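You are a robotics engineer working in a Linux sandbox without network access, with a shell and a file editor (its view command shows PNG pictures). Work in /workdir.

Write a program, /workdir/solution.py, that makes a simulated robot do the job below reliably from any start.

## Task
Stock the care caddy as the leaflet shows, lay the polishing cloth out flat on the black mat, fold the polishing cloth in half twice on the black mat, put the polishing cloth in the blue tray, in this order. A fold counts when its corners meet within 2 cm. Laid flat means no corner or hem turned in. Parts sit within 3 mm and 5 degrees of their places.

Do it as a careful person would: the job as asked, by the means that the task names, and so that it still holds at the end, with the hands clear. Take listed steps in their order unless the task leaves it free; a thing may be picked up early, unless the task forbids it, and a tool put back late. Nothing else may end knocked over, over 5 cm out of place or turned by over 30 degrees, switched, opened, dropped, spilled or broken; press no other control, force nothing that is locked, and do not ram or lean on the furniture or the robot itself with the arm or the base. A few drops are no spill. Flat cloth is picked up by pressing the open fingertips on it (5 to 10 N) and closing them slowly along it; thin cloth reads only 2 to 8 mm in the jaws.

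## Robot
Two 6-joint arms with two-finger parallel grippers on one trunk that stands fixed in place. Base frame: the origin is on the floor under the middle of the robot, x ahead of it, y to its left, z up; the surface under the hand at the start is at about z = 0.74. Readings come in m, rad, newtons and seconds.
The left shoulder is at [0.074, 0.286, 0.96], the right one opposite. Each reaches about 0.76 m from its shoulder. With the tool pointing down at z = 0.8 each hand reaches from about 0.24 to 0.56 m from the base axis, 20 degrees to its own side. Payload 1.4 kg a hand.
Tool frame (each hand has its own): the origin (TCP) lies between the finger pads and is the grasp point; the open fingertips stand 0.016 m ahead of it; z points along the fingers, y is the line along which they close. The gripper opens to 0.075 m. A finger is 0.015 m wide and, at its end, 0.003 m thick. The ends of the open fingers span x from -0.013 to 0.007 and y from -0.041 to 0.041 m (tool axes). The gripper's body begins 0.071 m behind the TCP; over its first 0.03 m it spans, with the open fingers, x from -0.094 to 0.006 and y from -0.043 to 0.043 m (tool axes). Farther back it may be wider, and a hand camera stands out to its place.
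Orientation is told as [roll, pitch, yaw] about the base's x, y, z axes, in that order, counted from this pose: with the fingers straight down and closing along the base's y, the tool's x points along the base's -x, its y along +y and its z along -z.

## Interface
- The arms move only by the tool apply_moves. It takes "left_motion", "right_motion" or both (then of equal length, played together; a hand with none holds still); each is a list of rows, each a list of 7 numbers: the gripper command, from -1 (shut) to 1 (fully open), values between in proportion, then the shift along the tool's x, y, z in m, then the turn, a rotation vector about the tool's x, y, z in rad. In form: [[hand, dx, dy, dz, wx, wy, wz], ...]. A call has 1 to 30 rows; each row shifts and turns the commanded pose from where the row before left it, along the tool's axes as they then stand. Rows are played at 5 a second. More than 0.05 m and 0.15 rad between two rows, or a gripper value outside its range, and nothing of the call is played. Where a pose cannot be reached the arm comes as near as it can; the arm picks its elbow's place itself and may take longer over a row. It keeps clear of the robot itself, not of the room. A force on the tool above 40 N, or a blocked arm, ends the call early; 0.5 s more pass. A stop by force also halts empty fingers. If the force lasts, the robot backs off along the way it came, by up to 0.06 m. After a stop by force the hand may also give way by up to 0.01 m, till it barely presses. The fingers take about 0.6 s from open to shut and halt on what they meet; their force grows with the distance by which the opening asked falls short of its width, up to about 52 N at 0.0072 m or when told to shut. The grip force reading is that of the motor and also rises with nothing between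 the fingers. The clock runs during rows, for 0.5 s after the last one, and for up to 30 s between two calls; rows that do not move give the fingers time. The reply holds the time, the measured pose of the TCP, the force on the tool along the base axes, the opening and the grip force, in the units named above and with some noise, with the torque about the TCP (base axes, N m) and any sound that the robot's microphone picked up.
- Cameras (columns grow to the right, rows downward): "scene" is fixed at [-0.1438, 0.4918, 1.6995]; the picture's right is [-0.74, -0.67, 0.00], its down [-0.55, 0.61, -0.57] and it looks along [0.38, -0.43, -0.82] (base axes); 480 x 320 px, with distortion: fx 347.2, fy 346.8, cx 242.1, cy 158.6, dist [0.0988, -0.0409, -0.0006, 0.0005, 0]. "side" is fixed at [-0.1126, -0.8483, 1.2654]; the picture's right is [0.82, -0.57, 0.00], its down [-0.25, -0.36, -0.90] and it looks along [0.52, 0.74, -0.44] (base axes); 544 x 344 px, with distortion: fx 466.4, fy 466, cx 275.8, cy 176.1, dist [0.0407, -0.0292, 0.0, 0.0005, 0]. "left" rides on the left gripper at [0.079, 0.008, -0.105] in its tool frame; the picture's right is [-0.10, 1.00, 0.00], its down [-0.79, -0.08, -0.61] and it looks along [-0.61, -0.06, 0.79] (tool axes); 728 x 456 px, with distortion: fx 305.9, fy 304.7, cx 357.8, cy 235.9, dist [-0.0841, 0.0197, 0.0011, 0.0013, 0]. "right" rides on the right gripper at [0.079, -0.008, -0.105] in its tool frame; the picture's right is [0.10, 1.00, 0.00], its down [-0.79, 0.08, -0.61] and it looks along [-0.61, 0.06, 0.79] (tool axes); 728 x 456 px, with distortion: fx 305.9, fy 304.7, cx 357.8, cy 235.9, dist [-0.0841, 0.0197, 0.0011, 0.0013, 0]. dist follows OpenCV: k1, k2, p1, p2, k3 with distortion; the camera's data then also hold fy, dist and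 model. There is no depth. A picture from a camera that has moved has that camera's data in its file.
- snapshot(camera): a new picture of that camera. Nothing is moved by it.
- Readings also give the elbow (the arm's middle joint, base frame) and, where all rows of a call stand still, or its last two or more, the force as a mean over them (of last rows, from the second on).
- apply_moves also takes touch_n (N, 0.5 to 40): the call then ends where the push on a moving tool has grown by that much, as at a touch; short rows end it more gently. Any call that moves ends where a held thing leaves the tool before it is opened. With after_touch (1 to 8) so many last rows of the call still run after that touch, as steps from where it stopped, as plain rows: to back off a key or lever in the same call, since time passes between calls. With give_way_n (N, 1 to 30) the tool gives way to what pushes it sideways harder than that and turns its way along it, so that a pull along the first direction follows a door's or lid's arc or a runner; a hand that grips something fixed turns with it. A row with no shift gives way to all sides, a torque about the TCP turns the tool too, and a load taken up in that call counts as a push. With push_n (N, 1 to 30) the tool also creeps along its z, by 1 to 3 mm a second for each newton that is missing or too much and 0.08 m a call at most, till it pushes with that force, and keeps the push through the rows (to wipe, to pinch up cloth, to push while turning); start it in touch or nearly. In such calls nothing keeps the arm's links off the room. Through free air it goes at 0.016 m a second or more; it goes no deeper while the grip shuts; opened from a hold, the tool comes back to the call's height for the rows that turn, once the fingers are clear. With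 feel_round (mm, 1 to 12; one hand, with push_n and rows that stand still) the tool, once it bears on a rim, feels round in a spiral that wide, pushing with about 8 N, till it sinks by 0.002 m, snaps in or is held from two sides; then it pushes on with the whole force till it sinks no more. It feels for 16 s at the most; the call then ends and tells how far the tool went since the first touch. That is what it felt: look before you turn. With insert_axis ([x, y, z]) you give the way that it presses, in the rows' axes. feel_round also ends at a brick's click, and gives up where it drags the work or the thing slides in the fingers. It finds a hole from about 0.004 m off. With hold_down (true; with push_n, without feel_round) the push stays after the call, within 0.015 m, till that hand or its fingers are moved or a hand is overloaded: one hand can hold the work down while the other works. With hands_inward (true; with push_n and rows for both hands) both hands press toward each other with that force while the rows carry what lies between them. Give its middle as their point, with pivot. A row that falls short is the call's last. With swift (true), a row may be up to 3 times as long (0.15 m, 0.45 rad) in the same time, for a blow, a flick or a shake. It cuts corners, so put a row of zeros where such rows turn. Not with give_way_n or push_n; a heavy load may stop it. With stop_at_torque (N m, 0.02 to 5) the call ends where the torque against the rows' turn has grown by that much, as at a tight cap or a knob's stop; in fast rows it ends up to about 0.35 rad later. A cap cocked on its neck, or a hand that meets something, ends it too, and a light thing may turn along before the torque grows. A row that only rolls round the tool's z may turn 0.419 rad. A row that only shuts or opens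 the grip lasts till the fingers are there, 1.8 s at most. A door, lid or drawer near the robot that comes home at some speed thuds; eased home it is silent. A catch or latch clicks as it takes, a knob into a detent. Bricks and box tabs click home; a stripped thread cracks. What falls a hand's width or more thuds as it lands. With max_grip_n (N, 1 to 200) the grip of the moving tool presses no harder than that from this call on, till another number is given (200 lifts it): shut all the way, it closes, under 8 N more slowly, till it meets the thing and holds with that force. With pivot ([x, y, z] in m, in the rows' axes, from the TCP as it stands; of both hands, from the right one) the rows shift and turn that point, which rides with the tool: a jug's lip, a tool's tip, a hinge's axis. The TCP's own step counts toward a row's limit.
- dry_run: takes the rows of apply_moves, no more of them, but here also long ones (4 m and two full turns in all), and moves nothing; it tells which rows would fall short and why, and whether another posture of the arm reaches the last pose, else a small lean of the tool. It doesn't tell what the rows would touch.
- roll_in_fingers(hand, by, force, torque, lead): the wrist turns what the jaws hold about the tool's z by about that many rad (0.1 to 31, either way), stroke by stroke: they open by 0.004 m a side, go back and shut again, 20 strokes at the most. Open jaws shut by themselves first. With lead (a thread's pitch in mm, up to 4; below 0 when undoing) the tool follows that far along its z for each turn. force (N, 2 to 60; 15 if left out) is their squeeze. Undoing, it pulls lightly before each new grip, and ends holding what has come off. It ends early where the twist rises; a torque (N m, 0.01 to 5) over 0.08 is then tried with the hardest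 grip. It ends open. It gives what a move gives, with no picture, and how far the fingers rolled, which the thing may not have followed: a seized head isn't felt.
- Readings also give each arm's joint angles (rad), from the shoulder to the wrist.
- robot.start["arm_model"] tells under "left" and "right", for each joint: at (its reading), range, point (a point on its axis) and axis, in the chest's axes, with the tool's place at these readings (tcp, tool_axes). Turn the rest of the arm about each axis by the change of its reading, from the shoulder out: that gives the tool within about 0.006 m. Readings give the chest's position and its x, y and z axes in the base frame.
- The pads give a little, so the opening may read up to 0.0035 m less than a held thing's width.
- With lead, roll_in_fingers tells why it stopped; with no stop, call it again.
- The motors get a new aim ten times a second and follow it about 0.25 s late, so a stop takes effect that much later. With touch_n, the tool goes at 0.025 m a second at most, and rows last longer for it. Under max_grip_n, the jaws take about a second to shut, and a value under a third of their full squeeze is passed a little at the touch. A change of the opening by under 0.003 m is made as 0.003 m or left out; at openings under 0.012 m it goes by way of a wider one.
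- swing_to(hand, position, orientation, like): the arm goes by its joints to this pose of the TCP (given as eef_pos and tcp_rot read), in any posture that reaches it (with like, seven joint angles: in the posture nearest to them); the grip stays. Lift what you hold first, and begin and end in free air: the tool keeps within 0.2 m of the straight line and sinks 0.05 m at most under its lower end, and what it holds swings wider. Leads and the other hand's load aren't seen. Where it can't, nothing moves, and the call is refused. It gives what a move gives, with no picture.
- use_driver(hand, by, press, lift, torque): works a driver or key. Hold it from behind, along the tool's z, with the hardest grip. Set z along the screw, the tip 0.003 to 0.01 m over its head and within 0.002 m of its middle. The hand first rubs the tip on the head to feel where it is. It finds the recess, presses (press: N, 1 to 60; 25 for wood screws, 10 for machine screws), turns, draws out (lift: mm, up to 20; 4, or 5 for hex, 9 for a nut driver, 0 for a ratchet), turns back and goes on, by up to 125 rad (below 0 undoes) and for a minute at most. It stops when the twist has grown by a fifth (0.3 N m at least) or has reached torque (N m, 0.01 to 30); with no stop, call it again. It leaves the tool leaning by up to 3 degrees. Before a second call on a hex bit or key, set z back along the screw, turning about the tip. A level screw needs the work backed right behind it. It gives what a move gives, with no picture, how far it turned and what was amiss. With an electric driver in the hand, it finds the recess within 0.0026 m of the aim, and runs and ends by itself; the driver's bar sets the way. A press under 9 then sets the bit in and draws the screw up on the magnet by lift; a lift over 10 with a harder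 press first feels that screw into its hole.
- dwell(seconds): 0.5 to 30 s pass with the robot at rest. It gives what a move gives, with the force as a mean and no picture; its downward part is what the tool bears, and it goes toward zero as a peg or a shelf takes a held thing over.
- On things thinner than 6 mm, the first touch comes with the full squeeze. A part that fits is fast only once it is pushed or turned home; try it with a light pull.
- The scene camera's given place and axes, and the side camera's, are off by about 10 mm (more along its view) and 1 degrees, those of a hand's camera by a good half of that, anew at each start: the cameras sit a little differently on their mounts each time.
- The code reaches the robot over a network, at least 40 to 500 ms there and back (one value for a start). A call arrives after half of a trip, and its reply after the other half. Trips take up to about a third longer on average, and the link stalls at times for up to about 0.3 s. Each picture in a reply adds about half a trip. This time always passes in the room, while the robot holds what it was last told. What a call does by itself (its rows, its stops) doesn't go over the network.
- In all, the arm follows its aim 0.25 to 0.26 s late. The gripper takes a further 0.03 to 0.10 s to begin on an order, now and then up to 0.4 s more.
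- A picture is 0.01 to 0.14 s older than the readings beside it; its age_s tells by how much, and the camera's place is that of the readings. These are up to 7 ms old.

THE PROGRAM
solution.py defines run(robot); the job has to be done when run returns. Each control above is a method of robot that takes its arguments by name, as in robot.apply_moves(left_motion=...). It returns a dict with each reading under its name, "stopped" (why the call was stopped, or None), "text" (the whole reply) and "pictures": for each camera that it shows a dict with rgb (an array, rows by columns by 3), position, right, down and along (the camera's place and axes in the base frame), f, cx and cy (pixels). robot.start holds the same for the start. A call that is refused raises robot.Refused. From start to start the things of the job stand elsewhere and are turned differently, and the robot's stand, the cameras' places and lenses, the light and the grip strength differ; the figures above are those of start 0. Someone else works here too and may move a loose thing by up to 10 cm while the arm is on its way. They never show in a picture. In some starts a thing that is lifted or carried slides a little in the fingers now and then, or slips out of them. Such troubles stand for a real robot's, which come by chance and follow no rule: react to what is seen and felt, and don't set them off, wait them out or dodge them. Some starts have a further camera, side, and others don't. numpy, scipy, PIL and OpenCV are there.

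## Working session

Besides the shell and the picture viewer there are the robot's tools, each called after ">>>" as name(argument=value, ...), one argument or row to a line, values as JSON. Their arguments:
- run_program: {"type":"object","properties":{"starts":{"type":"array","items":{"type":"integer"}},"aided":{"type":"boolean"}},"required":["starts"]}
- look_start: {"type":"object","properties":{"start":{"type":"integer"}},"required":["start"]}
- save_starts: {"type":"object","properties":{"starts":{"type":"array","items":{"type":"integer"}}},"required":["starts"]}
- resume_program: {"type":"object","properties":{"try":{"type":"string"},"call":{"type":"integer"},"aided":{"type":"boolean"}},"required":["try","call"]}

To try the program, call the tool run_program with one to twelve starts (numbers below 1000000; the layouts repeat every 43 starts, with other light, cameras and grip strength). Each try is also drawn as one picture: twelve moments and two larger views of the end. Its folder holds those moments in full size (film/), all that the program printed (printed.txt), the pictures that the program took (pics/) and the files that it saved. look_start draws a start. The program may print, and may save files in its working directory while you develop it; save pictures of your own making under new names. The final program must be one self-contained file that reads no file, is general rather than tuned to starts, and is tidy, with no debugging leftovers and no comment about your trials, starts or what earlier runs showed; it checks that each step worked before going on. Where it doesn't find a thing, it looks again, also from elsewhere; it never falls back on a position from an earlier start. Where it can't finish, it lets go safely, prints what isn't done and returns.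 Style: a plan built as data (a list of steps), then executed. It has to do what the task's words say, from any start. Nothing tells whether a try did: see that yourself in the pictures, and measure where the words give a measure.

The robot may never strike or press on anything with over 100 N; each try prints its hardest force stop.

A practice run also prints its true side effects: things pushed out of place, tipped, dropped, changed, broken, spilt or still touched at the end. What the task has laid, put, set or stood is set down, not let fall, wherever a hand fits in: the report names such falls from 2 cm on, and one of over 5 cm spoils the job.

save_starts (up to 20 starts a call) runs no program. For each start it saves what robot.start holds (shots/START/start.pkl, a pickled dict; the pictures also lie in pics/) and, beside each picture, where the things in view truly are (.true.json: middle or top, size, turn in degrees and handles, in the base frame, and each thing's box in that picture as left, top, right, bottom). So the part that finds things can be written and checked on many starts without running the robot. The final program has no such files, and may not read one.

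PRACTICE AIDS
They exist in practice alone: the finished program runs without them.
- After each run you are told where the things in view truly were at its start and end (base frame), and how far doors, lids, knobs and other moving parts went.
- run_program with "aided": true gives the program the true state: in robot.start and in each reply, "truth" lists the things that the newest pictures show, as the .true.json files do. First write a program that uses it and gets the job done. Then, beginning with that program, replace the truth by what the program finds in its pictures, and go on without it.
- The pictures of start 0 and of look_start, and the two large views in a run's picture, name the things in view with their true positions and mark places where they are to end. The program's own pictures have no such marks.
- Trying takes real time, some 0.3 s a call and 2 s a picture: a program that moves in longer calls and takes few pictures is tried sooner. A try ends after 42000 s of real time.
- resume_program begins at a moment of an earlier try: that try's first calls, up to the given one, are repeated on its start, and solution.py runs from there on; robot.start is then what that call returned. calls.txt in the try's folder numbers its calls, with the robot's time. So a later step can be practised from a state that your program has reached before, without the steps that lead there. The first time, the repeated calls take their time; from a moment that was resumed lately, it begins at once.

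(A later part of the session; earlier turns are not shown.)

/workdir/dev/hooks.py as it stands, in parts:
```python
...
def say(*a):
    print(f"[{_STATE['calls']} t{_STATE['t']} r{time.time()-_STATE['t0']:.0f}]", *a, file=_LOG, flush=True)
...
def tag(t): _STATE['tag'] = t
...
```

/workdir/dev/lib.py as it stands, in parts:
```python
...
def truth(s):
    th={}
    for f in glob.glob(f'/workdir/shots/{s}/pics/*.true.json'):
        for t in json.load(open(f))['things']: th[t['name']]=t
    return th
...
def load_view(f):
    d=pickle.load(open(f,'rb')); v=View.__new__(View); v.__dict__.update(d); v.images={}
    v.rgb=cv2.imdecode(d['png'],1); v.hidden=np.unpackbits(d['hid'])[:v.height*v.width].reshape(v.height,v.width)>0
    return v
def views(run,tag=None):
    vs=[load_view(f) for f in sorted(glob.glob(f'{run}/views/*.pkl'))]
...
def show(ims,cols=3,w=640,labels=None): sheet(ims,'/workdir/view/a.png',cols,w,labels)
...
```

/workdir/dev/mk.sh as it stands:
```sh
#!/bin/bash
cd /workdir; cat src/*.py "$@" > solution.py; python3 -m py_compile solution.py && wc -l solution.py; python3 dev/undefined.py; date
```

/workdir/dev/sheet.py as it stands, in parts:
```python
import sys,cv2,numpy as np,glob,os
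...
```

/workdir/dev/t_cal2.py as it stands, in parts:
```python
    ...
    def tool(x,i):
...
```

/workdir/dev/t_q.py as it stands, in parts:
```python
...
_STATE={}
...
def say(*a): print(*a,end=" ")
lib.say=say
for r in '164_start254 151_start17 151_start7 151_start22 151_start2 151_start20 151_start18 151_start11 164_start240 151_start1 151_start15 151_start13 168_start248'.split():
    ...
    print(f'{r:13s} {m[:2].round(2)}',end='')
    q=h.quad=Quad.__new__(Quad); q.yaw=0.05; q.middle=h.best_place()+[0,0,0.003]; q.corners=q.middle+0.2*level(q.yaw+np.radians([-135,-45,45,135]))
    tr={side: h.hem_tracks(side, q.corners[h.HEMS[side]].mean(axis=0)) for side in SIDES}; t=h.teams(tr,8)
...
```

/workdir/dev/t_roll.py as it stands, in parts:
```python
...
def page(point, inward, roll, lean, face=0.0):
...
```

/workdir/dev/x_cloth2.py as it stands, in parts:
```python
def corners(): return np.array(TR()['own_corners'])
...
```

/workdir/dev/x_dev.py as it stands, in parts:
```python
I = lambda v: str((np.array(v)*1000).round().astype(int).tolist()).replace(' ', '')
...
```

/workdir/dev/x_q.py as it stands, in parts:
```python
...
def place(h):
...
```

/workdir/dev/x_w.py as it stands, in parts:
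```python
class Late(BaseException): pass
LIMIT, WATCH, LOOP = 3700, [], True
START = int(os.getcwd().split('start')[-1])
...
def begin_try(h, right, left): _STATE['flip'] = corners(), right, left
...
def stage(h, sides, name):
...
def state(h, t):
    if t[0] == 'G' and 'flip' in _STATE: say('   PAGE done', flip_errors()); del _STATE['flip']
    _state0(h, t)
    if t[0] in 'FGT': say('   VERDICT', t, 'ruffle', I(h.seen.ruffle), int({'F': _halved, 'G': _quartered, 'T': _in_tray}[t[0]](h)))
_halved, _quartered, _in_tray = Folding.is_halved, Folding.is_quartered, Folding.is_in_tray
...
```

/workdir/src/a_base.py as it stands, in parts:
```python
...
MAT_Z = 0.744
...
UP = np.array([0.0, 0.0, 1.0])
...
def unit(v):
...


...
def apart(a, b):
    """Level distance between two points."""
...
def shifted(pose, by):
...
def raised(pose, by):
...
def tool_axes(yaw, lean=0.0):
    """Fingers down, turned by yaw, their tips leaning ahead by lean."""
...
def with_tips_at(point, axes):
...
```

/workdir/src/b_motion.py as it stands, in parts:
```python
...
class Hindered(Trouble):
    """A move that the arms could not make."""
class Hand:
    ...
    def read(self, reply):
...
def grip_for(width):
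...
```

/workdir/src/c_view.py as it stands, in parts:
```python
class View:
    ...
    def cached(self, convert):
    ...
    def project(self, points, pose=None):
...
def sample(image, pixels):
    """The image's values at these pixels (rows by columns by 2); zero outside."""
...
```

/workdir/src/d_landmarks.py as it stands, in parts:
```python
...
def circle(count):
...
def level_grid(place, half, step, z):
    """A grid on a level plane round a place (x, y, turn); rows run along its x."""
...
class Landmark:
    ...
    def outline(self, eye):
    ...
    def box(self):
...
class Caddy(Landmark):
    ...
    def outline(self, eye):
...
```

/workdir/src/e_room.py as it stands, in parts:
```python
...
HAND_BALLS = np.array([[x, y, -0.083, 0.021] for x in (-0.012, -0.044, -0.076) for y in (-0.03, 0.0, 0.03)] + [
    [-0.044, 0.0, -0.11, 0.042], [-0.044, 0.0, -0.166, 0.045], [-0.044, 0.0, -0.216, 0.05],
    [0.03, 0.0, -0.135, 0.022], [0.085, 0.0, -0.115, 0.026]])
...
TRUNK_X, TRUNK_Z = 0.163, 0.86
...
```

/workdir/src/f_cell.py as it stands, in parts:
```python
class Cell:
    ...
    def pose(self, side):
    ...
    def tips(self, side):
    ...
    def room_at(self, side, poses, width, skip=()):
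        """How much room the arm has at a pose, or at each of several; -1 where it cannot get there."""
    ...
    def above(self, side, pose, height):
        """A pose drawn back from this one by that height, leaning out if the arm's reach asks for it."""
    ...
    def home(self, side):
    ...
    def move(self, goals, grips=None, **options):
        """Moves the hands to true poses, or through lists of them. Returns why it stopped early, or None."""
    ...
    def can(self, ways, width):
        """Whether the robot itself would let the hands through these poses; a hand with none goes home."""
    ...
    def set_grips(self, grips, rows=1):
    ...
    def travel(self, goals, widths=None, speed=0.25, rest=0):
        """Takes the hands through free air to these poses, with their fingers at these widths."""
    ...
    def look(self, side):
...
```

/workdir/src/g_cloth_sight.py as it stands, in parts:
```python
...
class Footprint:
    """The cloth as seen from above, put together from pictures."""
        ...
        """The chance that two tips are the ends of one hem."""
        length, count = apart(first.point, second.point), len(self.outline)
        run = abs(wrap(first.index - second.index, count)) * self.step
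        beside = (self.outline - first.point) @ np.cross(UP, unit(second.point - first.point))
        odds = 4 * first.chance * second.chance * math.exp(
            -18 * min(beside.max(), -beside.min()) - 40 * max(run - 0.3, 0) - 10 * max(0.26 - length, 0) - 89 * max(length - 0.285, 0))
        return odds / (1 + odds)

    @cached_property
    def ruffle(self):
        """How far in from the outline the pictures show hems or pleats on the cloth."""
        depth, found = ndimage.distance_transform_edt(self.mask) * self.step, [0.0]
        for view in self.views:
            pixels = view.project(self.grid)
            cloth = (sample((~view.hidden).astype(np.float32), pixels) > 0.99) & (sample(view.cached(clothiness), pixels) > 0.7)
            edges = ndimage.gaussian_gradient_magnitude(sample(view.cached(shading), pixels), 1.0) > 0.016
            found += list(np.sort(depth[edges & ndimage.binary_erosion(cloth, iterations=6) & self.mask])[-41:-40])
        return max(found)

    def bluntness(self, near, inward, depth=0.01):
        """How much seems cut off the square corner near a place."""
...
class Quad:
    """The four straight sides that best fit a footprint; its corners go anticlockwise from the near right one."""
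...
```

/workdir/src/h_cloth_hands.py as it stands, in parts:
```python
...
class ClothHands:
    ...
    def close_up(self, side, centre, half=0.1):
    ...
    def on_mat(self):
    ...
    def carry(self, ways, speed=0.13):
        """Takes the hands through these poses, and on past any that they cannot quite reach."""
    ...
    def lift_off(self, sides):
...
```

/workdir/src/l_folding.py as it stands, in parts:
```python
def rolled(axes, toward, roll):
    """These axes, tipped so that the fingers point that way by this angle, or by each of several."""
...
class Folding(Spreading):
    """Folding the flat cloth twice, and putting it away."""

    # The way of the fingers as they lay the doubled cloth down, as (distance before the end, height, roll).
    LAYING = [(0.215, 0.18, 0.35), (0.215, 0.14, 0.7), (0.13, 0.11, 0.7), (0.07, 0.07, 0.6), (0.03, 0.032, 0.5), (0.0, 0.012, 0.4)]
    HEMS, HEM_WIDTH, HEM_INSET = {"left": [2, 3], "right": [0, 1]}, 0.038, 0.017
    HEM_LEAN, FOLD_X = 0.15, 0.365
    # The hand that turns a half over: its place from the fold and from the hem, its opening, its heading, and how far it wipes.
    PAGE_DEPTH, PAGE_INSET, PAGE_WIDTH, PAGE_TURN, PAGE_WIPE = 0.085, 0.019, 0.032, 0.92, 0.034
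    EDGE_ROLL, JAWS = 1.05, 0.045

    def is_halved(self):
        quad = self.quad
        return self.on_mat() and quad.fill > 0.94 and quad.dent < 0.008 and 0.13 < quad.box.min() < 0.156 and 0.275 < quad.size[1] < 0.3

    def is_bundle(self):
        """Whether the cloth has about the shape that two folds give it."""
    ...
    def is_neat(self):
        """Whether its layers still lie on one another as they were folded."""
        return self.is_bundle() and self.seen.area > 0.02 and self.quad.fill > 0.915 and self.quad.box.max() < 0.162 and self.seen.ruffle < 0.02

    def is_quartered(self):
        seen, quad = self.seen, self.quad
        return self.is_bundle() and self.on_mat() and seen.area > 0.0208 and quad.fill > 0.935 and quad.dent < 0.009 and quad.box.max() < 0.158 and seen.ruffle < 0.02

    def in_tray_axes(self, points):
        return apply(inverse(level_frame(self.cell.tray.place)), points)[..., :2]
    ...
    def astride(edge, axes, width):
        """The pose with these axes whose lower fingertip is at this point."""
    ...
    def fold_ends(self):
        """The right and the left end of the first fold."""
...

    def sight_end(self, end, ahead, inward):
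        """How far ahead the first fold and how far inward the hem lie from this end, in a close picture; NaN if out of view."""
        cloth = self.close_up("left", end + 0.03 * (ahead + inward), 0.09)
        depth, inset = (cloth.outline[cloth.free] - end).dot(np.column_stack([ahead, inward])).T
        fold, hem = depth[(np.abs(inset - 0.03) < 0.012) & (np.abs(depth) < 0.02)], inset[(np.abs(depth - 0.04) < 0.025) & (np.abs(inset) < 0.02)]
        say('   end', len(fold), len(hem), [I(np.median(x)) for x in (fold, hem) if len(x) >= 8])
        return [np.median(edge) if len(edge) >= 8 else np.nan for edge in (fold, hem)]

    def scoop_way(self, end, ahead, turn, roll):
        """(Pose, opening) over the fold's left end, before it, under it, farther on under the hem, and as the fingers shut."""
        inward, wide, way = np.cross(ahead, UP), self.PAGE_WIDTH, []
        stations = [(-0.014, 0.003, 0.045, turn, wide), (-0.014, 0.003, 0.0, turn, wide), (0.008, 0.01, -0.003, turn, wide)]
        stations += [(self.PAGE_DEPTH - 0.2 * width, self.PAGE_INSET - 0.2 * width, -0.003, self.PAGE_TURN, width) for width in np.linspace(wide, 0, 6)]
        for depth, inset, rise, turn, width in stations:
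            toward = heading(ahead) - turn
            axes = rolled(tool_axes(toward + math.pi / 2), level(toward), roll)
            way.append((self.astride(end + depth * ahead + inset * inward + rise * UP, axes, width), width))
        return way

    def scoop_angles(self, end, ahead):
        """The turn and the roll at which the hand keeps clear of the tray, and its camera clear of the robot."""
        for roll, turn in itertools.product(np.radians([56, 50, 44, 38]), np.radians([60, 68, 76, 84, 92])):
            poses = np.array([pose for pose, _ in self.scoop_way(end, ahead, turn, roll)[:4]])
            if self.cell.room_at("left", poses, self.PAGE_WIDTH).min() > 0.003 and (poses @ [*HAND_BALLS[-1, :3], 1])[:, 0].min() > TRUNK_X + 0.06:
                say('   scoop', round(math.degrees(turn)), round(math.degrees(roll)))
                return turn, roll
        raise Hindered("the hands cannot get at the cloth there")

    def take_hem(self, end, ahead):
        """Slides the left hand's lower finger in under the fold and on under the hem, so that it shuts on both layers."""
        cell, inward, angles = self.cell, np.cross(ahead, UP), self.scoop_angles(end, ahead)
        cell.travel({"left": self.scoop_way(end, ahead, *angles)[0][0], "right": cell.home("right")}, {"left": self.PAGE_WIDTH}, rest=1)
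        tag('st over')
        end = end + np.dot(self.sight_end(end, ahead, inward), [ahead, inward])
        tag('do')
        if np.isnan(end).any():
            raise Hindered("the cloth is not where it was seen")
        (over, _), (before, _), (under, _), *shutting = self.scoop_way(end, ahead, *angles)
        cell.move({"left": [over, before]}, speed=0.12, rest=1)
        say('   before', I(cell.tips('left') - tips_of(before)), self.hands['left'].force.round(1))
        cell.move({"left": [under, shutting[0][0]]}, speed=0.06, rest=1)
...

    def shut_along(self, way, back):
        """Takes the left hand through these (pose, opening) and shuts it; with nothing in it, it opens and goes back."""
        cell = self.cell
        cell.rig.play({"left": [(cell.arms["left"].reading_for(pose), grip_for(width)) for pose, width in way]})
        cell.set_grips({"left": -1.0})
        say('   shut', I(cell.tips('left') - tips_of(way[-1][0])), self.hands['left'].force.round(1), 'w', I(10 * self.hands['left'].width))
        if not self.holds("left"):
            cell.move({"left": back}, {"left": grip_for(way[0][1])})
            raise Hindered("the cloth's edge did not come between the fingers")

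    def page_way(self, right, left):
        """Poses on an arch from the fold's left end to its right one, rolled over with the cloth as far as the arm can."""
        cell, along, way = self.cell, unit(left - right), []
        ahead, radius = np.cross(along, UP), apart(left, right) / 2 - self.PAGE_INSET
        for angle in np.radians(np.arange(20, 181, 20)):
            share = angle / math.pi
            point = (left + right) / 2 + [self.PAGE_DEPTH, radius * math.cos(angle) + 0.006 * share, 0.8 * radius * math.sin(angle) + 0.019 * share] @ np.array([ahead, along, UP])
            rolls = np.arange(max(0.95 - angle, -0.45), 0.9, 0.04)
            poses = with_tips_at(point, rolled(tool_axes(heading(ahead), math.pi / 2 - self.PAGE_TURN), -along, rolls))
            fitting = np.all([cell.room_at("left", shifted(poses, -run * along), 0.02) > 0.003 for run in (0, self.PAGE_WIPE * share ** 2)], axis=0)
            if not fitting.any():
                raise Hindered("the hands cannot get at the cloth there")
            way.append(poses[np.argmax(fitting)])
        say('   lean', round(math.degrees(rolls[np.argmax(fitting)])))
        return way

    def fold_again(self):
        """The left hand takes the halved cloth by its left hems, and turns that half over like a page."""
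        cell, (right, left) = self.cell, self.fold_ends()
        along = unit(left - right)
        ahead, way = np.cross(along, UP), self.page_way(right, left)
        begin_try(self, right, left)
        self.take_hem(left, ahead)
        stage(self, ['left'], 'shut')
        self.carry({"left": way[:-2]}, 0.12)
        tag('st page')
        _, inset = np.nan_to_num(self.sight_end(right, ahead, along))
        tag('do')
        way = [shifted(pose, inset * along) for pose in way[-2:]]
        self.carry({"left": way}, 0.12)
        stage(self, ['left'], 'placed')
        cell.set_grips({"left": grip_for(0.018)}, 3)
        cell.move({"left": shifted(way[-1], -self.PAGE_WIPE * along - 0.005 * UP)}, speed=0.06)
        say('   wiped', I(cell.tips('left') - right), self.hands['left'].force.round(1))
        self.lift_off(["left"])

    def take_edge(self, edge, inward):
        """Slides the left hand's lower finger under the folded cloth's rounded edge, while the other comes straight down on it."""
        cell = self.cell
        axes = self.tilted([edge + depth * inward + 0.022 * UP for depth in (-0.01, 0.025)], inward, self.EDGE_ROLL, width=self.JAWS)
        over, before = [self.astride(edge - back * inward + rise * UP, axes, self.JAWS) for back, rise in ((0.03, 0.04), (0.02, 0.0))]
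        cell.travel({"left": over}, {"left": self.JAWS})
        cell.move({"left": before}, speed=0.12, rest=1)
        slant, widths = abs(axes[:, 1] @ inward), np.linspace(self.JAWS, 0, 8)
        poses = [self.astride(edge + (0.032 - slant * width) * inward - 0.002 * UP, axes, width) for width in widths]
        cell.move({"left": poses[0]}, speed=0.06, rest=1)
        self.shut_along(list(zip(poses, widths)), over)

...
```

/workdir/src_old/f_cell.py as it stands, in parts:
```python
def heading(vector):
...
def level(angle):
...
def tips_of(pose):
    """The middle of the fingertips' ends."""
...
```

View /workdir/view/a.png

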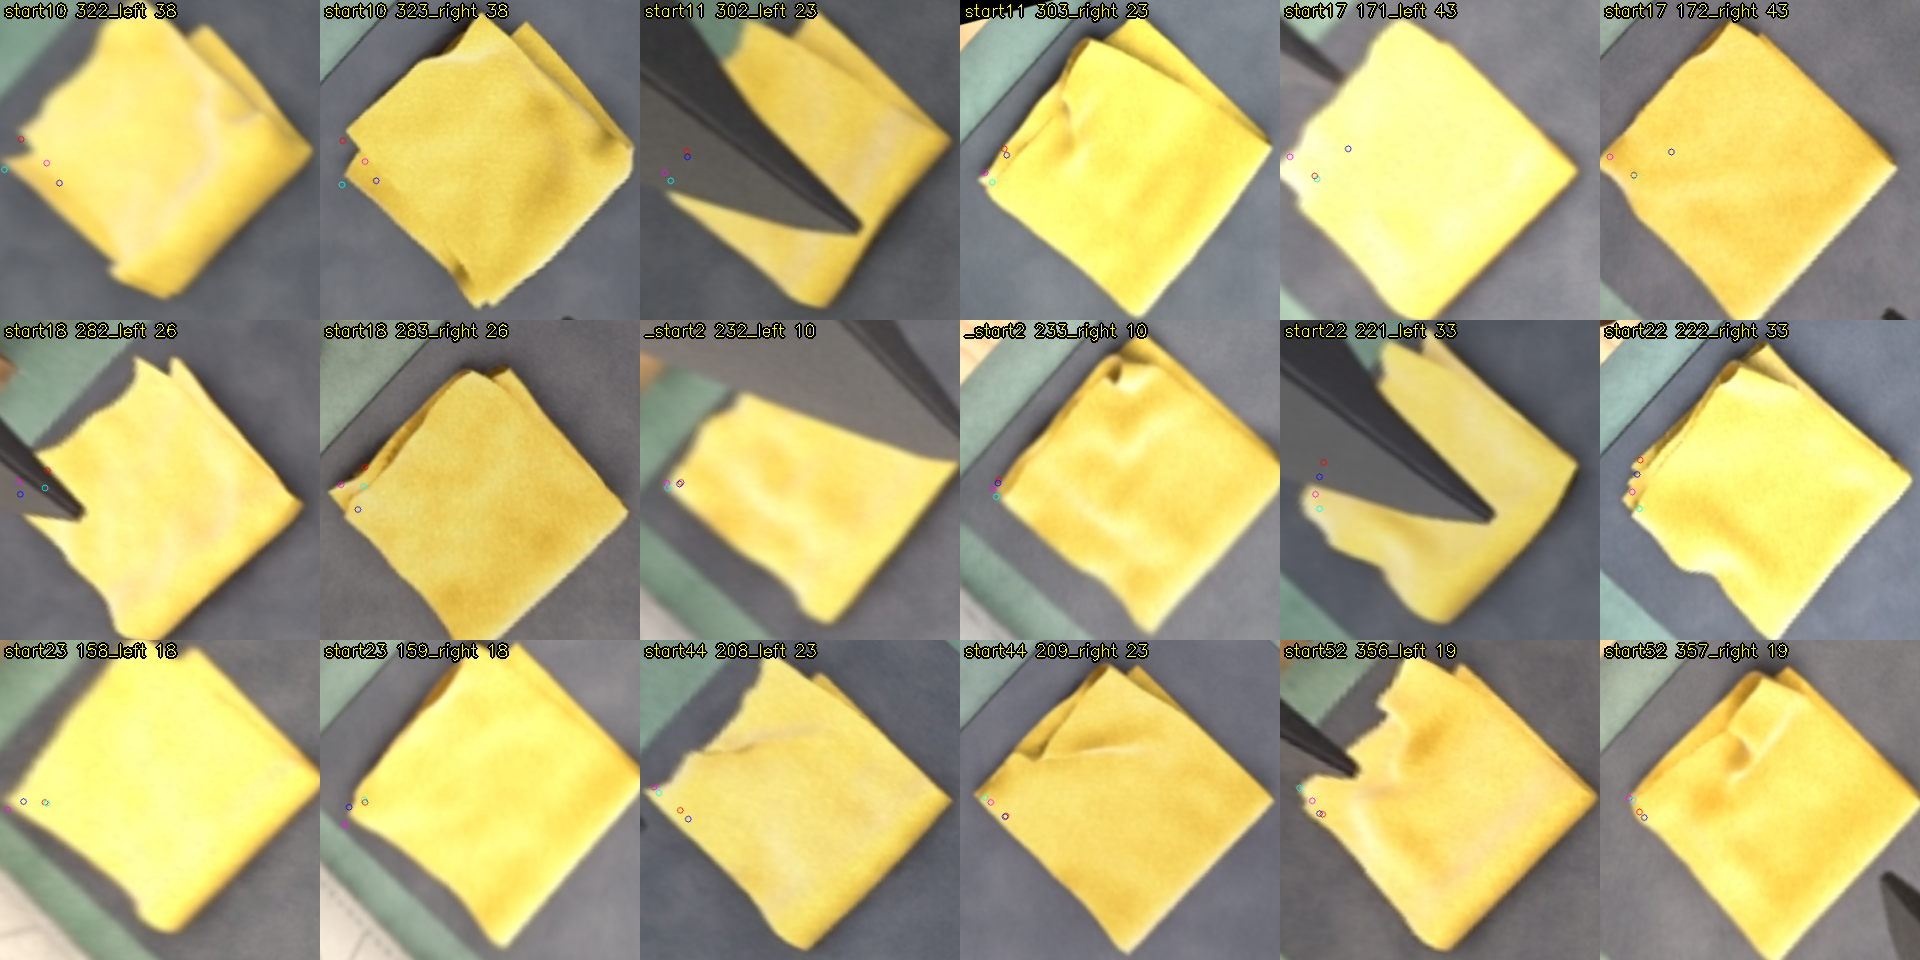

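```bash
cd /workdir; cat > dev/t_h.py <<'E'
from lib import *
T=sys.argv[1]; ims=[];labs=[]
def ruffle(F,near,within):
    depth, found = ndimage.distance_transform_edt(F.mask) * F.step, []
    zone=np.linalg.norm((F.grid-near)[...,:2],axis=2)<within
    for view in F.views:
        pixels = view.project(F.grid)
        cloth = (sample((~view.hidden).astype(np.float32), pixels) > 0.99) & (sample(view.cached(clothiness), pixels) > 0.7)
        edges = ndimage.gaussian_gradient_magnitude(sample(view.cached(shading), pixels), 1.0) > 0.016
        found += list(np.sort(depth[edges & zone & ndimage.binary_erosion(cloth, iterations=6) & F.mask])[-16:-15]) or [0]
    return (np.array(found)*1000).round().astype(int).tolist()
rows=[]
for r in sys.argv[2:]:
  for d in sorted(glob.glob(f'runs/{r}')):
    vs=[v for v in views(d,'over '+T)]
    groups=[]
    for v in vs:
        if groups and int(v.name[:3])-int(groups[-1][-1].name[:3])<=2: groups[-1].append(v)
        else: groups.append([v])
    for pair in groups:
        t=pair[-1].truth['polishing cloth']; k=np.array(t['own_corners'])
        D=np.linalg.norm(k[:,None]-k[None],axis=2); Dxy=np.linalg.norm((k[:,None]-k[None])[...,:2],axis=2).max()
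        F=Footprint(pair,np.array(t['centre']),0.13,MAT_Z+0.003)
        if F.area>0.025 or F.area<0.015: continue
        q=Quad(F); I=lambda v:(np.array(v)*1000).round().astype(int).tolist()
        rows.append((D.max(),f"{d[5:]:14s} {pair[-1].name[:3]} D {D.max()*1000:3.0f} xy {Dxy*1000:3.0f} area {F.area:.4f} fill {q.fill:.3f} dent {I(q.dent)} box {I(q.box)} sides {I(q.sides)} miss {I(q.missing)} blunt {I(q.blunt)} ruf {I(F.ruffle)} {ruffle(F,q.corners[1],0.045)}"))
        v=pair[-1]; im=sample(v.rgb,v.project(F.grid)).astype(np.uint8)[...,::-1].copy()
        for i,p in enumerate(v.project(k)):
            e=np.linalg.norm(v.project(F.grid)-p,axis=2); y,x=np.unravel_index(np.nanargmin(e),e.shape); cv2.circle(im,(int(x),int(y)),2,[(0,0,255),(255,0,0),(255,0,255),(255,255,0)][i],1)
        ims.append((D.max(),im[::-1,::-1].copy(),f"{d[5:]} {D.max()*1000:.0f}"))
for _,r in sorted(rows): print(r)
ims.sort(key=lambda x:x[0]); show([i[1] for i in ims],5,380,[i[2] for i in ims])
E
./py dev/t_h.py G '17[4-8]_*'; cat > dev/t_i.py <<'E'
from lib import *
v=load_view('runs/178_start15/views/160_left.pkl'); k=np.array(v.truth['polishing cloth']['own_corners']); print(k)
for n in ('160','165'):
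    v=load_view(f'runs/178_start15/views/{n}_left.pkl'); c=np.array([k[0,0]-0.11,k[0,1]-0.03,MAT_Z])
    F=Footprint([v],c,0.09,MAT_Z+0.003); print(F.area,F.free.sum(),len(F.free)); o=F.outline[F.free]; print(o[np.argmin(o[:,0]-o[:,1])], v.tool[:3,3], v.pose[:3,3])
E
./py dev/t_i.py; grep -E "^(15[6-9]|16[0-8]) " runs/178_start15/calls.log | cut -c1-130
```

```text
178_start2     233 D  10 xy   6 area 0.0219 fill 0.955 dent 3 box [155, 148] sides [157, 149, 143, 142] miss [6, 9, 2, 1] blunt [3, 5, 6, 2] ruf 20 [7, 11]
177_start248   154 D  17 xy  11 area 0.0220 fill 0.956 dent 4 box [157, 147] sides [157, 144, 145, 147] miss [13, 6, 2, 3] blunt [7, 7, 6, 3] ruf 19 [7, 14]
178_start23    159 D  18 xy  14 area 0.0231 fill 0.897 dent 2 box [167, 154] sides [164, 140, 147, 157] miss [17, 5, 1, 3] blunt [10, 6, 5, 3] ruf 11 [4, 7]
178_start52    357 D  19 xy  17 area 0.0218 fill 0.948 dent 4 box [155, 148] sides [144, 147, 154, 145] miss [12, 5, 4, 3] blunt [8, 7, 5, 3] ruf 41 [3, 10]
176_start248   159 D  19 xy  13 area 0.0214 fill 0.954 dent 4 box [152, 147] sides [147, 139, 148, 147] miss [4, -1, 2, 5] blunt [5, 4, 6, 4] ruf 9 [8, 9]
175_start248   152 D  19 xy  12 area 0.0219 fill 0.963 dent 4 box [155, 147] sides [151, 143, 149, 147] miss [10, 2, 3, 3] blunt [8, 5, 7, 3] ruf 11 [7, 11]
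176_start248   152 D  22 xy  14 area 0.0216 fill 0.953 dent 4 box [153, 148] sides [147, 141, 149, 148] miss [4, -1, 3, 6] blunt [4, 4, 6, 5] ruf 9 [7, 9]
178_start44    209 D  23 xy  21 area 0.0215 fill 0.947 dent 5 box [148, 153] sides [141, 147, 144, 151] miss [11, 0, 1, 2] blunt [6, 1, 4, 2] ruf 43 [4, 8]
178_start11    303 D  23 xy  23 area 0.0229 fill 0.909 dent 9 box [164, 154] sides [165, 150, 153, 140] miss [11, 8, 6, 1] blunt [3, 6, 7, 3] ruf 38 [0, 14]
178_start18    283 D  26 xy  22 area 0.0216 fill 0.942 dent 3 box [152, 151] sides [150, 146, 146, 146] miss [12, 1, 5, 4] blunt [9, 2, 8, 4] ruf 16 [0, 16]
178_start22    222 D  33 xy  33 area 0.0211 fill 0.934 dent 4 box [154, 147] sides [149, 144, 146, 145] miss [4, 12, 4, 9] blunt [2, 8, 6, 6] ruf 17 [0, 13]
178_start10    323 D  38 xy  37 area 0.0231 fill 0.915 dent 11 box [163, 155] sides [156, 158, 156, 143] miss [8, 19, 7, 8] blunt [2, 12, 9, 5] ruf 22 [5, 6]
178_start17    172 D  43 xy  43 area 0.0232 fill 0.940 dent 4 box [155, 159] sides [142, 152, 156, 160] miss [9, 2, 6, 3] blunt [4, 0, 5, 3] ruf 8 [0, 5]
174_start248   158 D 110 xy 110 area 0.0214 fill 0.934 dent 3 box [154, 149] sides [147, 139, 150, 147] miss [6, -2, 5, 5] blunt [4, 1, 7, 4] ruf 70 [7, 14]
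178_start15    180 D 113 xy 113 area 0.0230 fill 0.785 dent 39 box [168, 174] sides [169, 178, 147, 151] miss [29, -2, 21, -13] blunt [4, 2, 11, 6] ruf 55 [9, 25]
[[ 0.488  0.151  0.755]
 [ 0.483  0.155  0.745]
 [ 0.496 -0.124  0.747]
 [ 0.499 -0.126  0.749]]
0.002536 155 235
[0.3925 0.0993 0.747 ] [0.3305 0.1485 0.8131] [0.2213 0.2132 0.8732]
0.002539 191 274
[0.3571 0.138  0.747 ] [0.3304 0.1472 0.8136] [0.2218 0.213  0.8737]
156 258.0 go l tips [391,228,318] aim [-81,-90,-246] F [-1.4,0.4,-1.2] w 75.0 tilt 225 | r tips [390,-186,315] aim [-83,55,-238] F
159 263.1 go l tips [332,136,59] aim [61,82,260] F [0.4,-0.1,0.3] w 32.5 tilt -823 | r tips [268,-397,237] aim [118,227,83] F [0.9
161 267.3 go l tips [391,229,316] aim [-58,-81,-261] F [0.0,0.2,-0.2] w 75.0 tilt 222 | r tips [393,-187,316] aim [-118,-227,-85] 
164 272.6 go l tips [332,135,60] aim [59,84,265] F [-0.2,-0.8,0.3] w 32.2 tilt -824 | r tips [270,-399,235] aim [118,228,86] F [0.
166 274.4 go l tips [341,128,19] aim [-8,7,39] F [-1.6,2.5,3.8] w 31.9 tilt -831 | r tips [269,-398,235] aim [-1,1,0] F [1.3,-0.8,
167 276.8 go l tips [418,120,18] aim [-69,6,-1] F [-6.9,6.3,7.7] w 31.9 tilt -825 | r tips [269,-398,235] aim [-1,1,0] F [0.8,-0.5
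168 278.7 shut_along l tips [442,122,6] aim [1,-2,6] F [-1.1,1.0,1.0] w 1.9 tilt -841 | r tips [269,-398,235] aim [-1,1,0] F [1.0,
```

View /workdir/view/a.png

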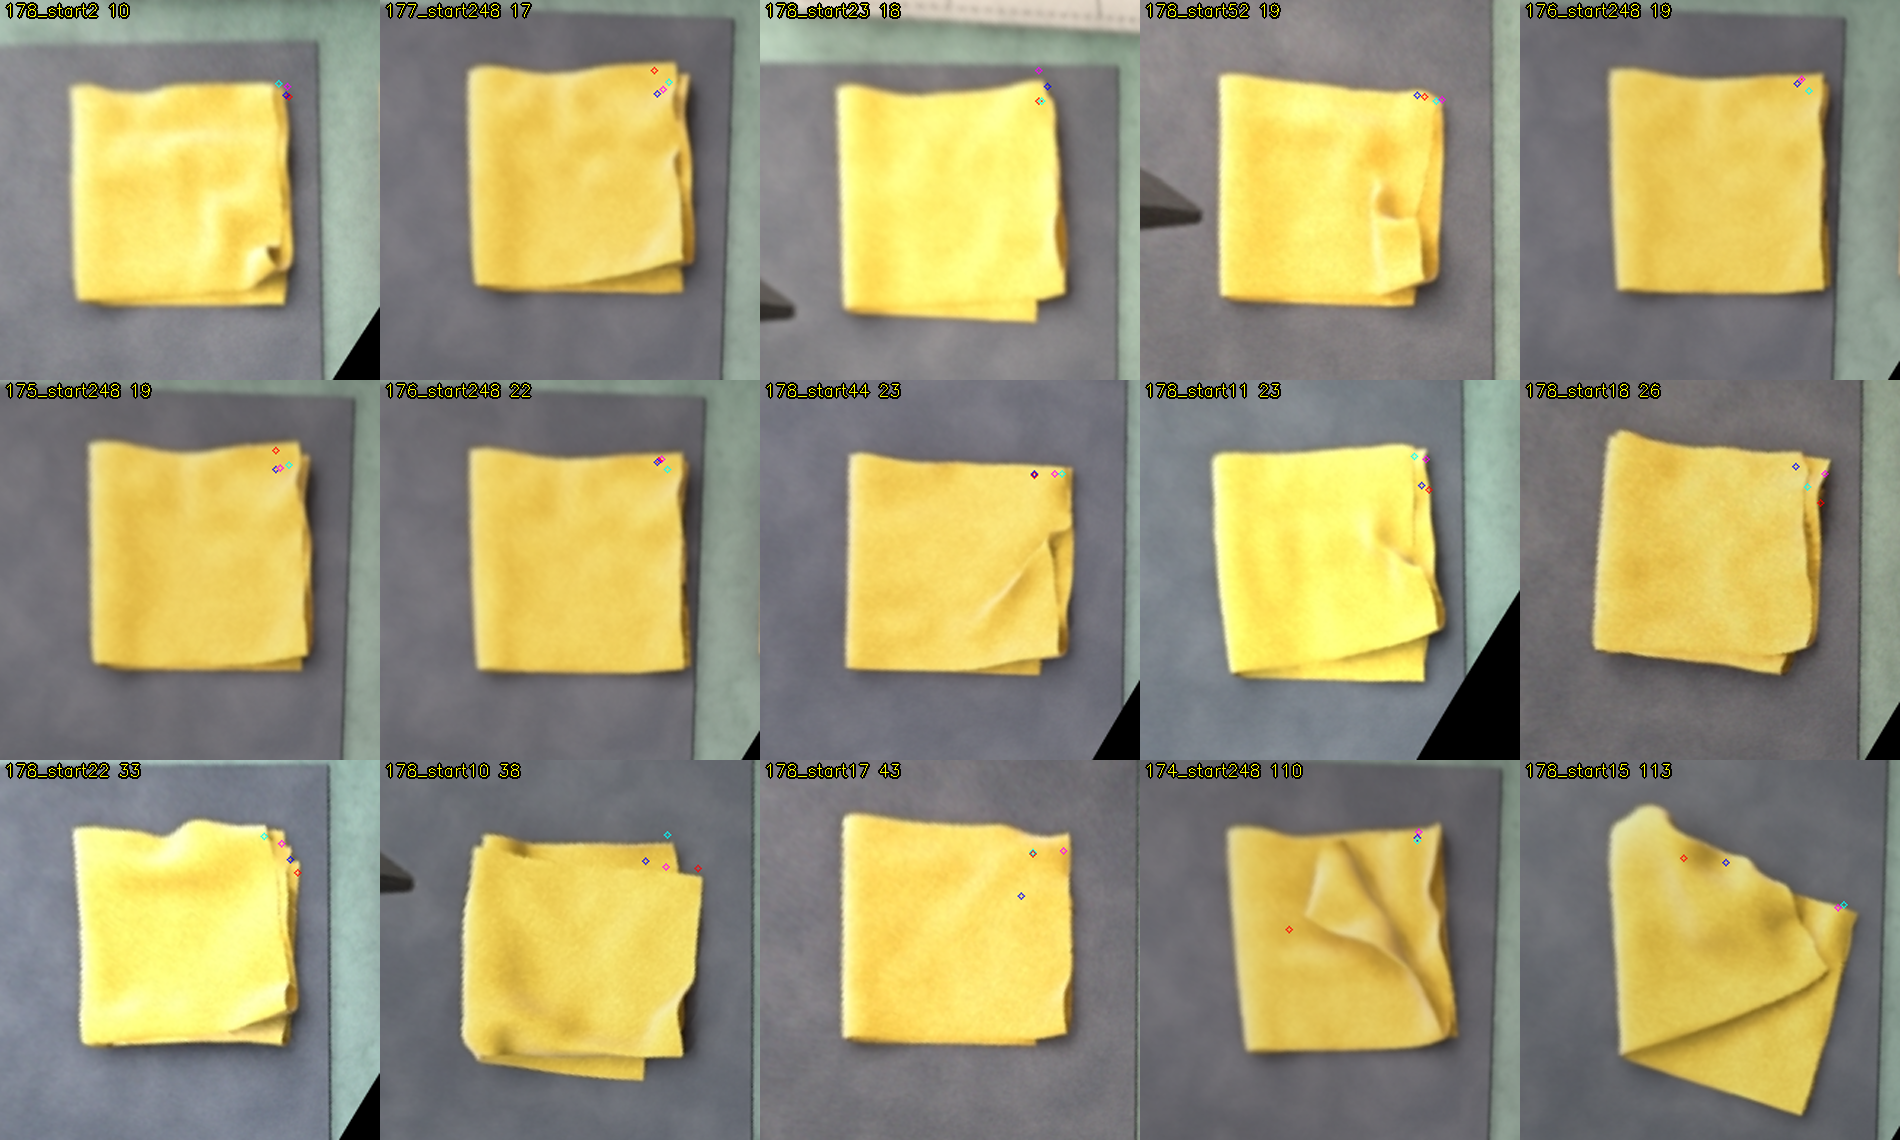

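```bash
cd /workdir; cp -r src bak_src_178; python3 - <<'E'
p='src/l_folding.py'; s=open(p).read()
s=s.replace("= 0.085, 0.019, 0.032, 0.92, 0.034","= 0.1, 0.019, 0.032, 0.92, 0.031")
a=s.index('    def sight_end('); b=s.index('    def shut_along(')
s=s[:a]+'''    def sight_end(self, end, ahead, inward):
        """How far ahead the first fold and how far inward the hem lie from this end, in a close picture; NaN if out of view."""
        cloth = self.close_up("left", end + 0.015 * (ahead + inward), 0.055)
        depth, inset = (cloth.outline[cloth.free] - end).dot(np.column_stack([ahead, inward])).T
        fold, hem = depth[(np.abs(inset - 0.035) < 0.012) & (np.abs(depth) < 0.022)], inset[(np.abs(depth - 0.04) < 0.025) & (np.abs(inset) < 0.022)]
        say('   end', len(fold), len(hem), [I(np.median(x)) for x in (fold, hem) if len(x) >= 6])
        return [np.median(edge) if len(edge) >= 6 else np.nan for edge in (fold, hem)]

    def scoop_way(self, end, ahead, turn, roll):
        """(Pose, opening) of the hand whose lower finger goes down before the fold's left end, under it, and on under the hem."""
        inward, wide, way = np.cross(ahead, UP), self.PAGE_WIDTH, []
        stations = [(depth, inset, rise, turn, wide) for depth, inset, rise in (
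            (-0.002, 0.008, 0.045), (-0.02, 0.003, 0.02), (-0.02, 0.003, 0.0), (0.008, 0.01, 0.0), (0.04, 0.012, 0.002))]
        stations += [(self.PAGE_DEPTH - 0.2 * width, self.PAGE_INSET - 0.2 * width, 0.002, self.PAGE_TURN, width) for width in np.linspace(wide, 0, 6)]
        for depth, inset, rise, turn, width in stations:
            toward = heading(ahead) - turn
            axes = rolled(tool_axes(toward + math.pi / 2), level(toward), roll)
            way.append((self.astride(end + depth * ahead + inset * inward + rise * UP, axes, width), width))
        return way

    def scoop_angles(self, end, ahead):
        """The turn and the roll at which the hand keeps clear of the tray, and its camera clear of the robot."""
        for roll, turn in itertools.product(np.radians([56, 50, 44, 38]), np.radians([60, 68, 76, 84, 92])):
            poses = np.array([pose for pose, _ in self.scoop_way(end, ahead, turn, roll)[:6]])
            if self.cell.room_at("left", poses, self.PAGE_WIDTH).min() > 0.004 and (poses @ [*HAND_BALLS[-1, :3], 1])[:, 0].min() > TRUNK_X + 0.055:
                say('   scoop', round(math.degrees(turn)), round(math.degrees(roll)))
                return turn, roll
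        raise Hindered("the hands cannot get at the cloth there")

    def feel_for_mat(self, pose):
        """Lowers the left hand at this pose till it just bears on the mat; returns the rise from the pose at which it does."""
        rise = -0.001
        for _ in range(4):
            self.cell.move({"left": raised(pose, rise)}, speed=0.12, rest=1)
            force = self.hands["left"].force[2]
            say('   before', I(rise), I(self.cell.tips('left') - tips_of(pose)), self.hands['left'].force.round(1))
            if 1.2 < force < 2.8:
                break
            rise += np.clip((force - 2.0) / 900, -0.002, 0.004)
        return rise

    def take_hem(self, end, ahead):
        """Slides the left hand's lower finger in under the fold and on under the hem, so that it shuts on both layers."""
        cell, inward, angles = self.cell, np.cross(ahead, UP), self.scoop_angles(end, ahead)
        cell.travel({"left": self.scoop_way(end, ahead, *angles)[0][0], "right": cell.home("right")}, {"left": self.PAGE_WIDTH}, rest=1)
        tag('st over')
        end = end + np.dot(self.sight_end(end, ahead, inward), [ahead, inward])
        tag('do')
        if np.isnan(end).any():
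            raise Hindered("the cloth is not where it was seen")
        _, (over, _), (before, _), *way = self.scoop_way(end, ahead, *angles)
        cell.move({"left": over}, speed=0.12)
        rise = self.feel_for_mat(before)
        (under, _), (inside, _), *shutting = [(raised(pose, rise), width) for pose, width in way]
        cell.move({"left": [under, inside]}, speed=0.06, rest=1)
        tag('st under')
        view = cell.look("left")
        tag('do')
        say('   in', I(cell.tips('left') - tips_of(inside)), self.hands['left'].force.round(1), sample(view.cached(clothiness), view.project(end + np.outer(np.arange(0, 0.04, 0.005), ahead) + 0.025 * inward + 0.004 * UP)).round(1))
        if sample(view.cached(clothiness), view.project([end + 0.018 * ahead + 0.025 * inward + 0.004 * UP])).max() < 0.7:
            cell.move({"left": [raised(under, 0.003), over]}, speed=0.06)
            raise Hindered("the finger pushed the cloth along")
        cell.move({"left": shutting[0][0]}, speed=0.06, rest=1)
        say('   in', I(cell.tips('left') - tips_of(shutting[0][0])), self.hands['left'].force.round(1))
        self.shut_along(shutting, cell.above("left", shutting[0][0], 0.05))

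'''+s[b:]
a=s.index('    def page_way('); b=s.index('    def take_edge(')
s=s[:a]+'''    def page_way(self, right, left):
        """Poses on an arch from the fold's left end to its right one, rolled over with the cloth as far as the arm can."""
        cell, along, way = self.cell, unit(left - right), []
        ahead, radius = np.cross(along, UP), apart(left, right) / 2 - self.PAGE_INSET
        landing = np.array([0.8 * np.clip(self.quad.sides[0] - self.quad.sides[2], -0.01, 0.01) - 0.006, 0.011, 0.019])
        for angle in np.radians(np.arange(20, 181, 20)):
            share = angle / math.pi
            point = (left + right) / 2 + ([self.PAGE_DEPTH, radius * math.cos(angle), 0.8 * radius * math.sin(angle)] + share * landing) @ np.array([ahead, along, UP])
            rolls = np.arange(max(0.95 - angle, -0.45), 0.9, 0.04)
            poses = with_tips_at(point, rolled(tool_axes(heading(ahead), math.pi / 2 - self.PAGE_TURN), -along, rolls))
            fitting = np.all([cell.room_at("left", shifted(poses, -run * along), 0.02) > 0.003 for run in (0, self.PAGE_WIPE * share ** 2)], axis=0)
            if not fitting.any():
                raise Hindered("the hands cannot get at the cloth there")
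            way.append(shifted(poses[np.argmax(fitting)], 0.01 * share * rolls[np.argmax(fitting)] * along))
        say('   lean', round(math.degrees(rolls[np.argmax(fitting)])), I(landing))
        return way

    def fold_again(self):
        """The left hand takes the halved cloth by its left hems, and turns that half over like a page."""
        cell, (right, left) = self.cell, self.fold_ends()
        along = unit(left - right)
        ahead, way = np.cross(along, UP), self.page_way(right, left)
        begin_try(self, right, left)
        self.take_hem(left, ahead)
        stage(self, ['left'], 'shut')
        self.carry({"left": way[:-2]}, 0.12)
        tag('st page')
        _, inset = np.nan_to_num(self.sight_end(right + 0.015 * ahead, ahead, along))
        tag('do')
        way = [shifted(pose, inset * along) for pose in way[-2:]]
        self.carry({"left": way}, 0.12)
        stage(self, ['left'], 'placed')
        cell.set_grips({"left": grip_for(0.018)}, 3)
        cell.move({"left": shifted(way[-1], -self.PAGE_WIPE * along - 0.005 * UP)}, speed=0.06)
        say('   wiped', I(cell.tips('left') - right), self.hands['left'].force.round(1))
        self.lift_off(["left"])

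'''+s[b:]
open(p,'w').write(s)
E
grep -n "def sample" -A12 src/*.py; grep -n "def project" -A14 src/c_view.py; grep -n "def raised\|def shifted" -A5 src/*.py; grep -n "    def move" -A40 src/f_cell.py
```

```text
src/c_view.py:81:def sample(image, pixels):
src/c_view.py-82-    """The image's values at these pixels (rows by columns by 2); zero outside."""
src/c_view.py-83-    pixels = np.nan_to_num(pixels, nan=-9.0).astype(np.float32)
src/c_view.py-84-    return cv2.remap(image, pixels[..., 0], pixels[..., 1], cv2.INTER_LINEAR, borderValue=0)
src/c_view.py-85-
src/c_view.py-86-
src/c_view.py-87-def log_colours(rgb, blur=0.8):
src/c_view.py-88-    return np.log(cv2.GaussianBlur(rgb.astype(np.float32), (0, 0), blur) + 8.0)
src/c_view.py-89-
src/c_view.py-90-
src/c_view.py-91-def greenness(rgb, blur=0.8):
src/c_view.py-92-    logs = log_colours(rgb, blur)
src/c_view.py-93-    return logs[..., 1] - 0.5 * (logs[..., 0] + logs[..., 2])
34:    def project(self, points, pose=None):
35-        return self.lens(apply(inverse(self.pose if pose is None else pose), points))
36-
37-    def local_rays(self, pixels):
38-        matrix = np.array([[self.focal[0], 0, self.centre[0]], [0, self.focal[1], self.centre[1]], [0, 0, 1]])
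39-        pixels = np.asarray(pixels, float)
40-        flat = cv2.undistortPointsIter(pixels.reshape(-1, 1, 2), matrix, self.dist, None, None,
41-                                       (cv2.TERM_CRITERIA_COUNT, 20, 0)).reshape(pixels.shape)
42-        return np.concatenate([flat, np.ones_like(flat[..., :1])], -1)
43-
44-    def rays(self, pixels):
45-        return self.local_rays(pixels) @ self.pose[:3, :3].T
46-
47-    def on_plane(self, pixels, z):
48-        rays, eye = self.rays(pixels), self.pose[:3, 3]
src/a_base.py:89:def shifted(pose, by):
src/a_base.py-90-    return frame(pose[..., :3, :3], pose[..., :3, 3] + by)
src/a_base.py-91-
src/a_base.py-92-
src/a_base.py:93:def raised(pose, by):
src/a_base.py-94-    return shifted(pose, by * UP)
src/a_base.py-95-
src/a_base.py-96-
src/a_base.py-97-def tool_axes(yaw, lean=0.0):
src/a_base.py-98-    """Fingers down, turned by yaw, their tips leaning ahead by lean."""
66:    def move(self, goals, grips=None, **options):
67-        """Moves the hands to true poses, or through lists of them. Returns why it stopped early, or None."""
68-        readings = {side: [self.arms[side].reading_for(pose) for pose in (goal if isinstance(goal, list) else [goal])]
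69-                    for side, goal in goals.items()}
70-        return self.rig.go(readings, grips, **options)
71-
72-    def can(self, ways, width):
73-        """Whether the robot itself would let the hands through these poses; a hand with none goes home."""
74-        paths = {}
75-        for side in SIDES:
76-            way = ways.get(side, [self.home(side)])
77-            point = tips_of(way[0])
78-            way = [self.stance(side, [max(point[0], 0.28), point[1], max(point[2], 0.88)])] + way
79-            paths[side] = [(self.arms[side].reading_for(pose), grip_for(width)) for pose in way]
80-        return self.rig.foresee(paths)
81-
82-    def shift(self, shifts, grips=None, **options):
83-        return self.rig.go({side: shifted(self.hands[side].goal, by) for side, by in shifts.items()}, grips, **options)
84-
85-    def bend(self, side, changes, **options):
86-        """Turns joints by each of these changes in turn, leaving the others where friction holds them."""
87-        hand = self.hands[side]
88-        return self.rig.go({side: list(hand.arm.forward(hand.arm.solve(hand.goal) + np.array(changes)))}, **options)
89-
90-    def ground(self, point):
91-        return MAT_Z if np.all(np.abs(apply(inverse(level_frame(self.mat.place)), point)[:2]) < MAT_HALF) else TABLE_Z
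92-
93-    def set_grips(self, grips, rows=1):
94-        paths = {}
95-        for side, grip in grips.items():
96-            hand = self.hands[side]
97-            paths[side] = [(hand.goal, g) for g in np.linspace(hand.grip, grip, rows + 1)[1:]]
98-        return self.rig.play(paths)
99-
100-    def sweep(self, side, poses):
101-        """The arm's postures all along its way, by its joints, through these poses."""
102-        q = self.hands[side].arm.solve(np.array(poses))
103-        return np.vstack([np.linspace(a, b, 12) for a, b in zip(q, q[1:])])
104-
105-    def way(self, side, start, goal, width):
106-        """The shortest of a few ways between two poses that keeps clear of the room."""
```

```bash
cd /workdir; python3 - <<'E'
p='src/l_folding.py'; s=open(p).read()
s=s.replace("view.project(end + np.outer(np.arange(0, 0.04, 0.005), ahead) + 0.025 * inward + 0.004 * UP)).round(1))","view.project(end + np.outer(np.arange(0, 0.04, 0.005), ahead)[None] + 0.025 * inward + 0.004 * UP)).round(1))")
s=s.replace("""        if sample(view.cached(clothiness), view.project([end + 0.018 * ahead + 0.025 * inward + 0.004 * UP])).max() < 0.7:
""","""        passed = level_grid([*(end + 0.018 * ahead + 0.025 * inward)[:2], 0], (0.002, 0.002), 0.001, MAT_Z + 0.004)
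        if sample(view.cached(clothiness), view.project(passed)).max() < 0.7:
""")
s=s.replace("""        return self.on_mat() and quad.fill > 0.94 and quad.dent < 0.008 and 0.13 < quad.box.min() < 0.156 and 0.275 < quad.size[1] < 0.3
""","""        return (self.on_mat() and quad.fill > 0.95 and quad.dent < 0.007 and 0.135 < quad.box.min() < 0.154 and 0.275 < quad.size[1] < 0.297
                and self.seen.ruffle(quad.middle) < 0.022)
""")
s=s.replace("""        return self.is_bundle() and self.seen.area > 0.02 and self.quad.fill > 0.915 and self.quad.box.max() < 0.162 and self.seen.ruffle < 0.02
""","""        seen, quad = self.seen, self.quad
        return (self.is_bundle() and 0.0203 < seen.area < 0.0228 and quad.fill > 0.915 and quad.box.max() < 0.163
                and seen.ruffle(quad.corners[1], 0.045) < 0.02 and seen.ruffle(quad.middle) < 0.055)
""")
s=s.replace("""        seen, quad = self.seen, self.quad
        return self.is_bundle() and self.on_mat() and seen.area > 0.0208 and quad.fill > 0.935 and quad.dent < 0.009 and quad.box.max() < 0.158 and seen.ruffle < 0.02
""","""        quad = self.quad
        return self.is_neat() and self.on_mat() and quad.fill > 0.935 and quad.dent < 0.007 and quad.missing[1] < 0.0105 and quad.box.max() < 0.161 and quad.box.min() < 0.152
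""")
open(p,'w').write(s)
p='src/g_cloth_sight.py'; s=open(p).read()
s=s.replace('''    @cached_property
    def ruffle(self):
        """How far in from the outline the pictures show hems or pleats on the cloth."""
        depth, found = ndimage.distance_transform_edt(self.mask) * self.step, [0.0]
''','''    def ruffle(self, near, within=0.2):
        """How far in from the outline the pictures show hems or pleats on the cloth near a place."""
        depth, found = ndimage.distance_transform_edt(self.mask) * self.step, [0.0]
        zone, rank = self.mask & (np.linalg.norm((self.grid - near)[..., :2], axis=2) < within), min(round(350 * within), 40)
''')
s=s.replace("ndimage.binary_erosion(cloth, iterations=6) & self.mask])[-41:-40])","ndimage.binary_erosion(cloth, iterations=6) & zone])[-rank - 1:-rank])")
open(p,'w').write(s)
p='dev/x_w.py'; s=open(p).read()
s=s.replace("I(h.seen.ruffle)","I([h.seen.ruffle(h.quad.middle), h.seen.ruffle(h.quad.corners[1], 0.045)]), 'miss', I(h.quad.missing)").replace("3700, [], True","3700, [], False")
open(p,'w').write(s)
E
grep -n "ruffle\|cached_property" src/*.py | cut -c1-120; echo "179 168_start248 111 look();h.fold_once();look('F');h.fold_again();look('G')" >> dev/resume.txt; dev/mk.sh dev/hooks.py dev/x_dev.py dev/x_w.py; sed -i 's/q=h.quad=Quad.__new__(Quad); q.yaw=0.05;/q=h.quad=Quad.__new__(Quad); q.sides=np.zeros(4); q.yaw=0.05;/; s/^lib.say=say/lib.say=say; lib.I=lambda v:""/' dev/t_q.py; (timeout 550 ./py dev/t_q.py > /tmp/tq.txt 2>&1 &)
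```

```text
src/a_base.py:7:from functools import cached_property, partial
src/g_cloth_sight.py:83:    def ruffle(self, near, within=0.2):
src/l_folding.py:22:                and self.seen.ruffle(quad.middle) < 0.022)
src/l_folding.py:32:                and seen.ruffle(quad.corners[1], 0.045) < 0.02 and seen.ruffle(quad.middle) < 0.055)
3076 solution.py
undefined: []
unknown self attrs: ['HEEL', '__dict__', 'edge_beyond', 'mem']
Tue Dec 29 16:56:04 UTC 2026
```

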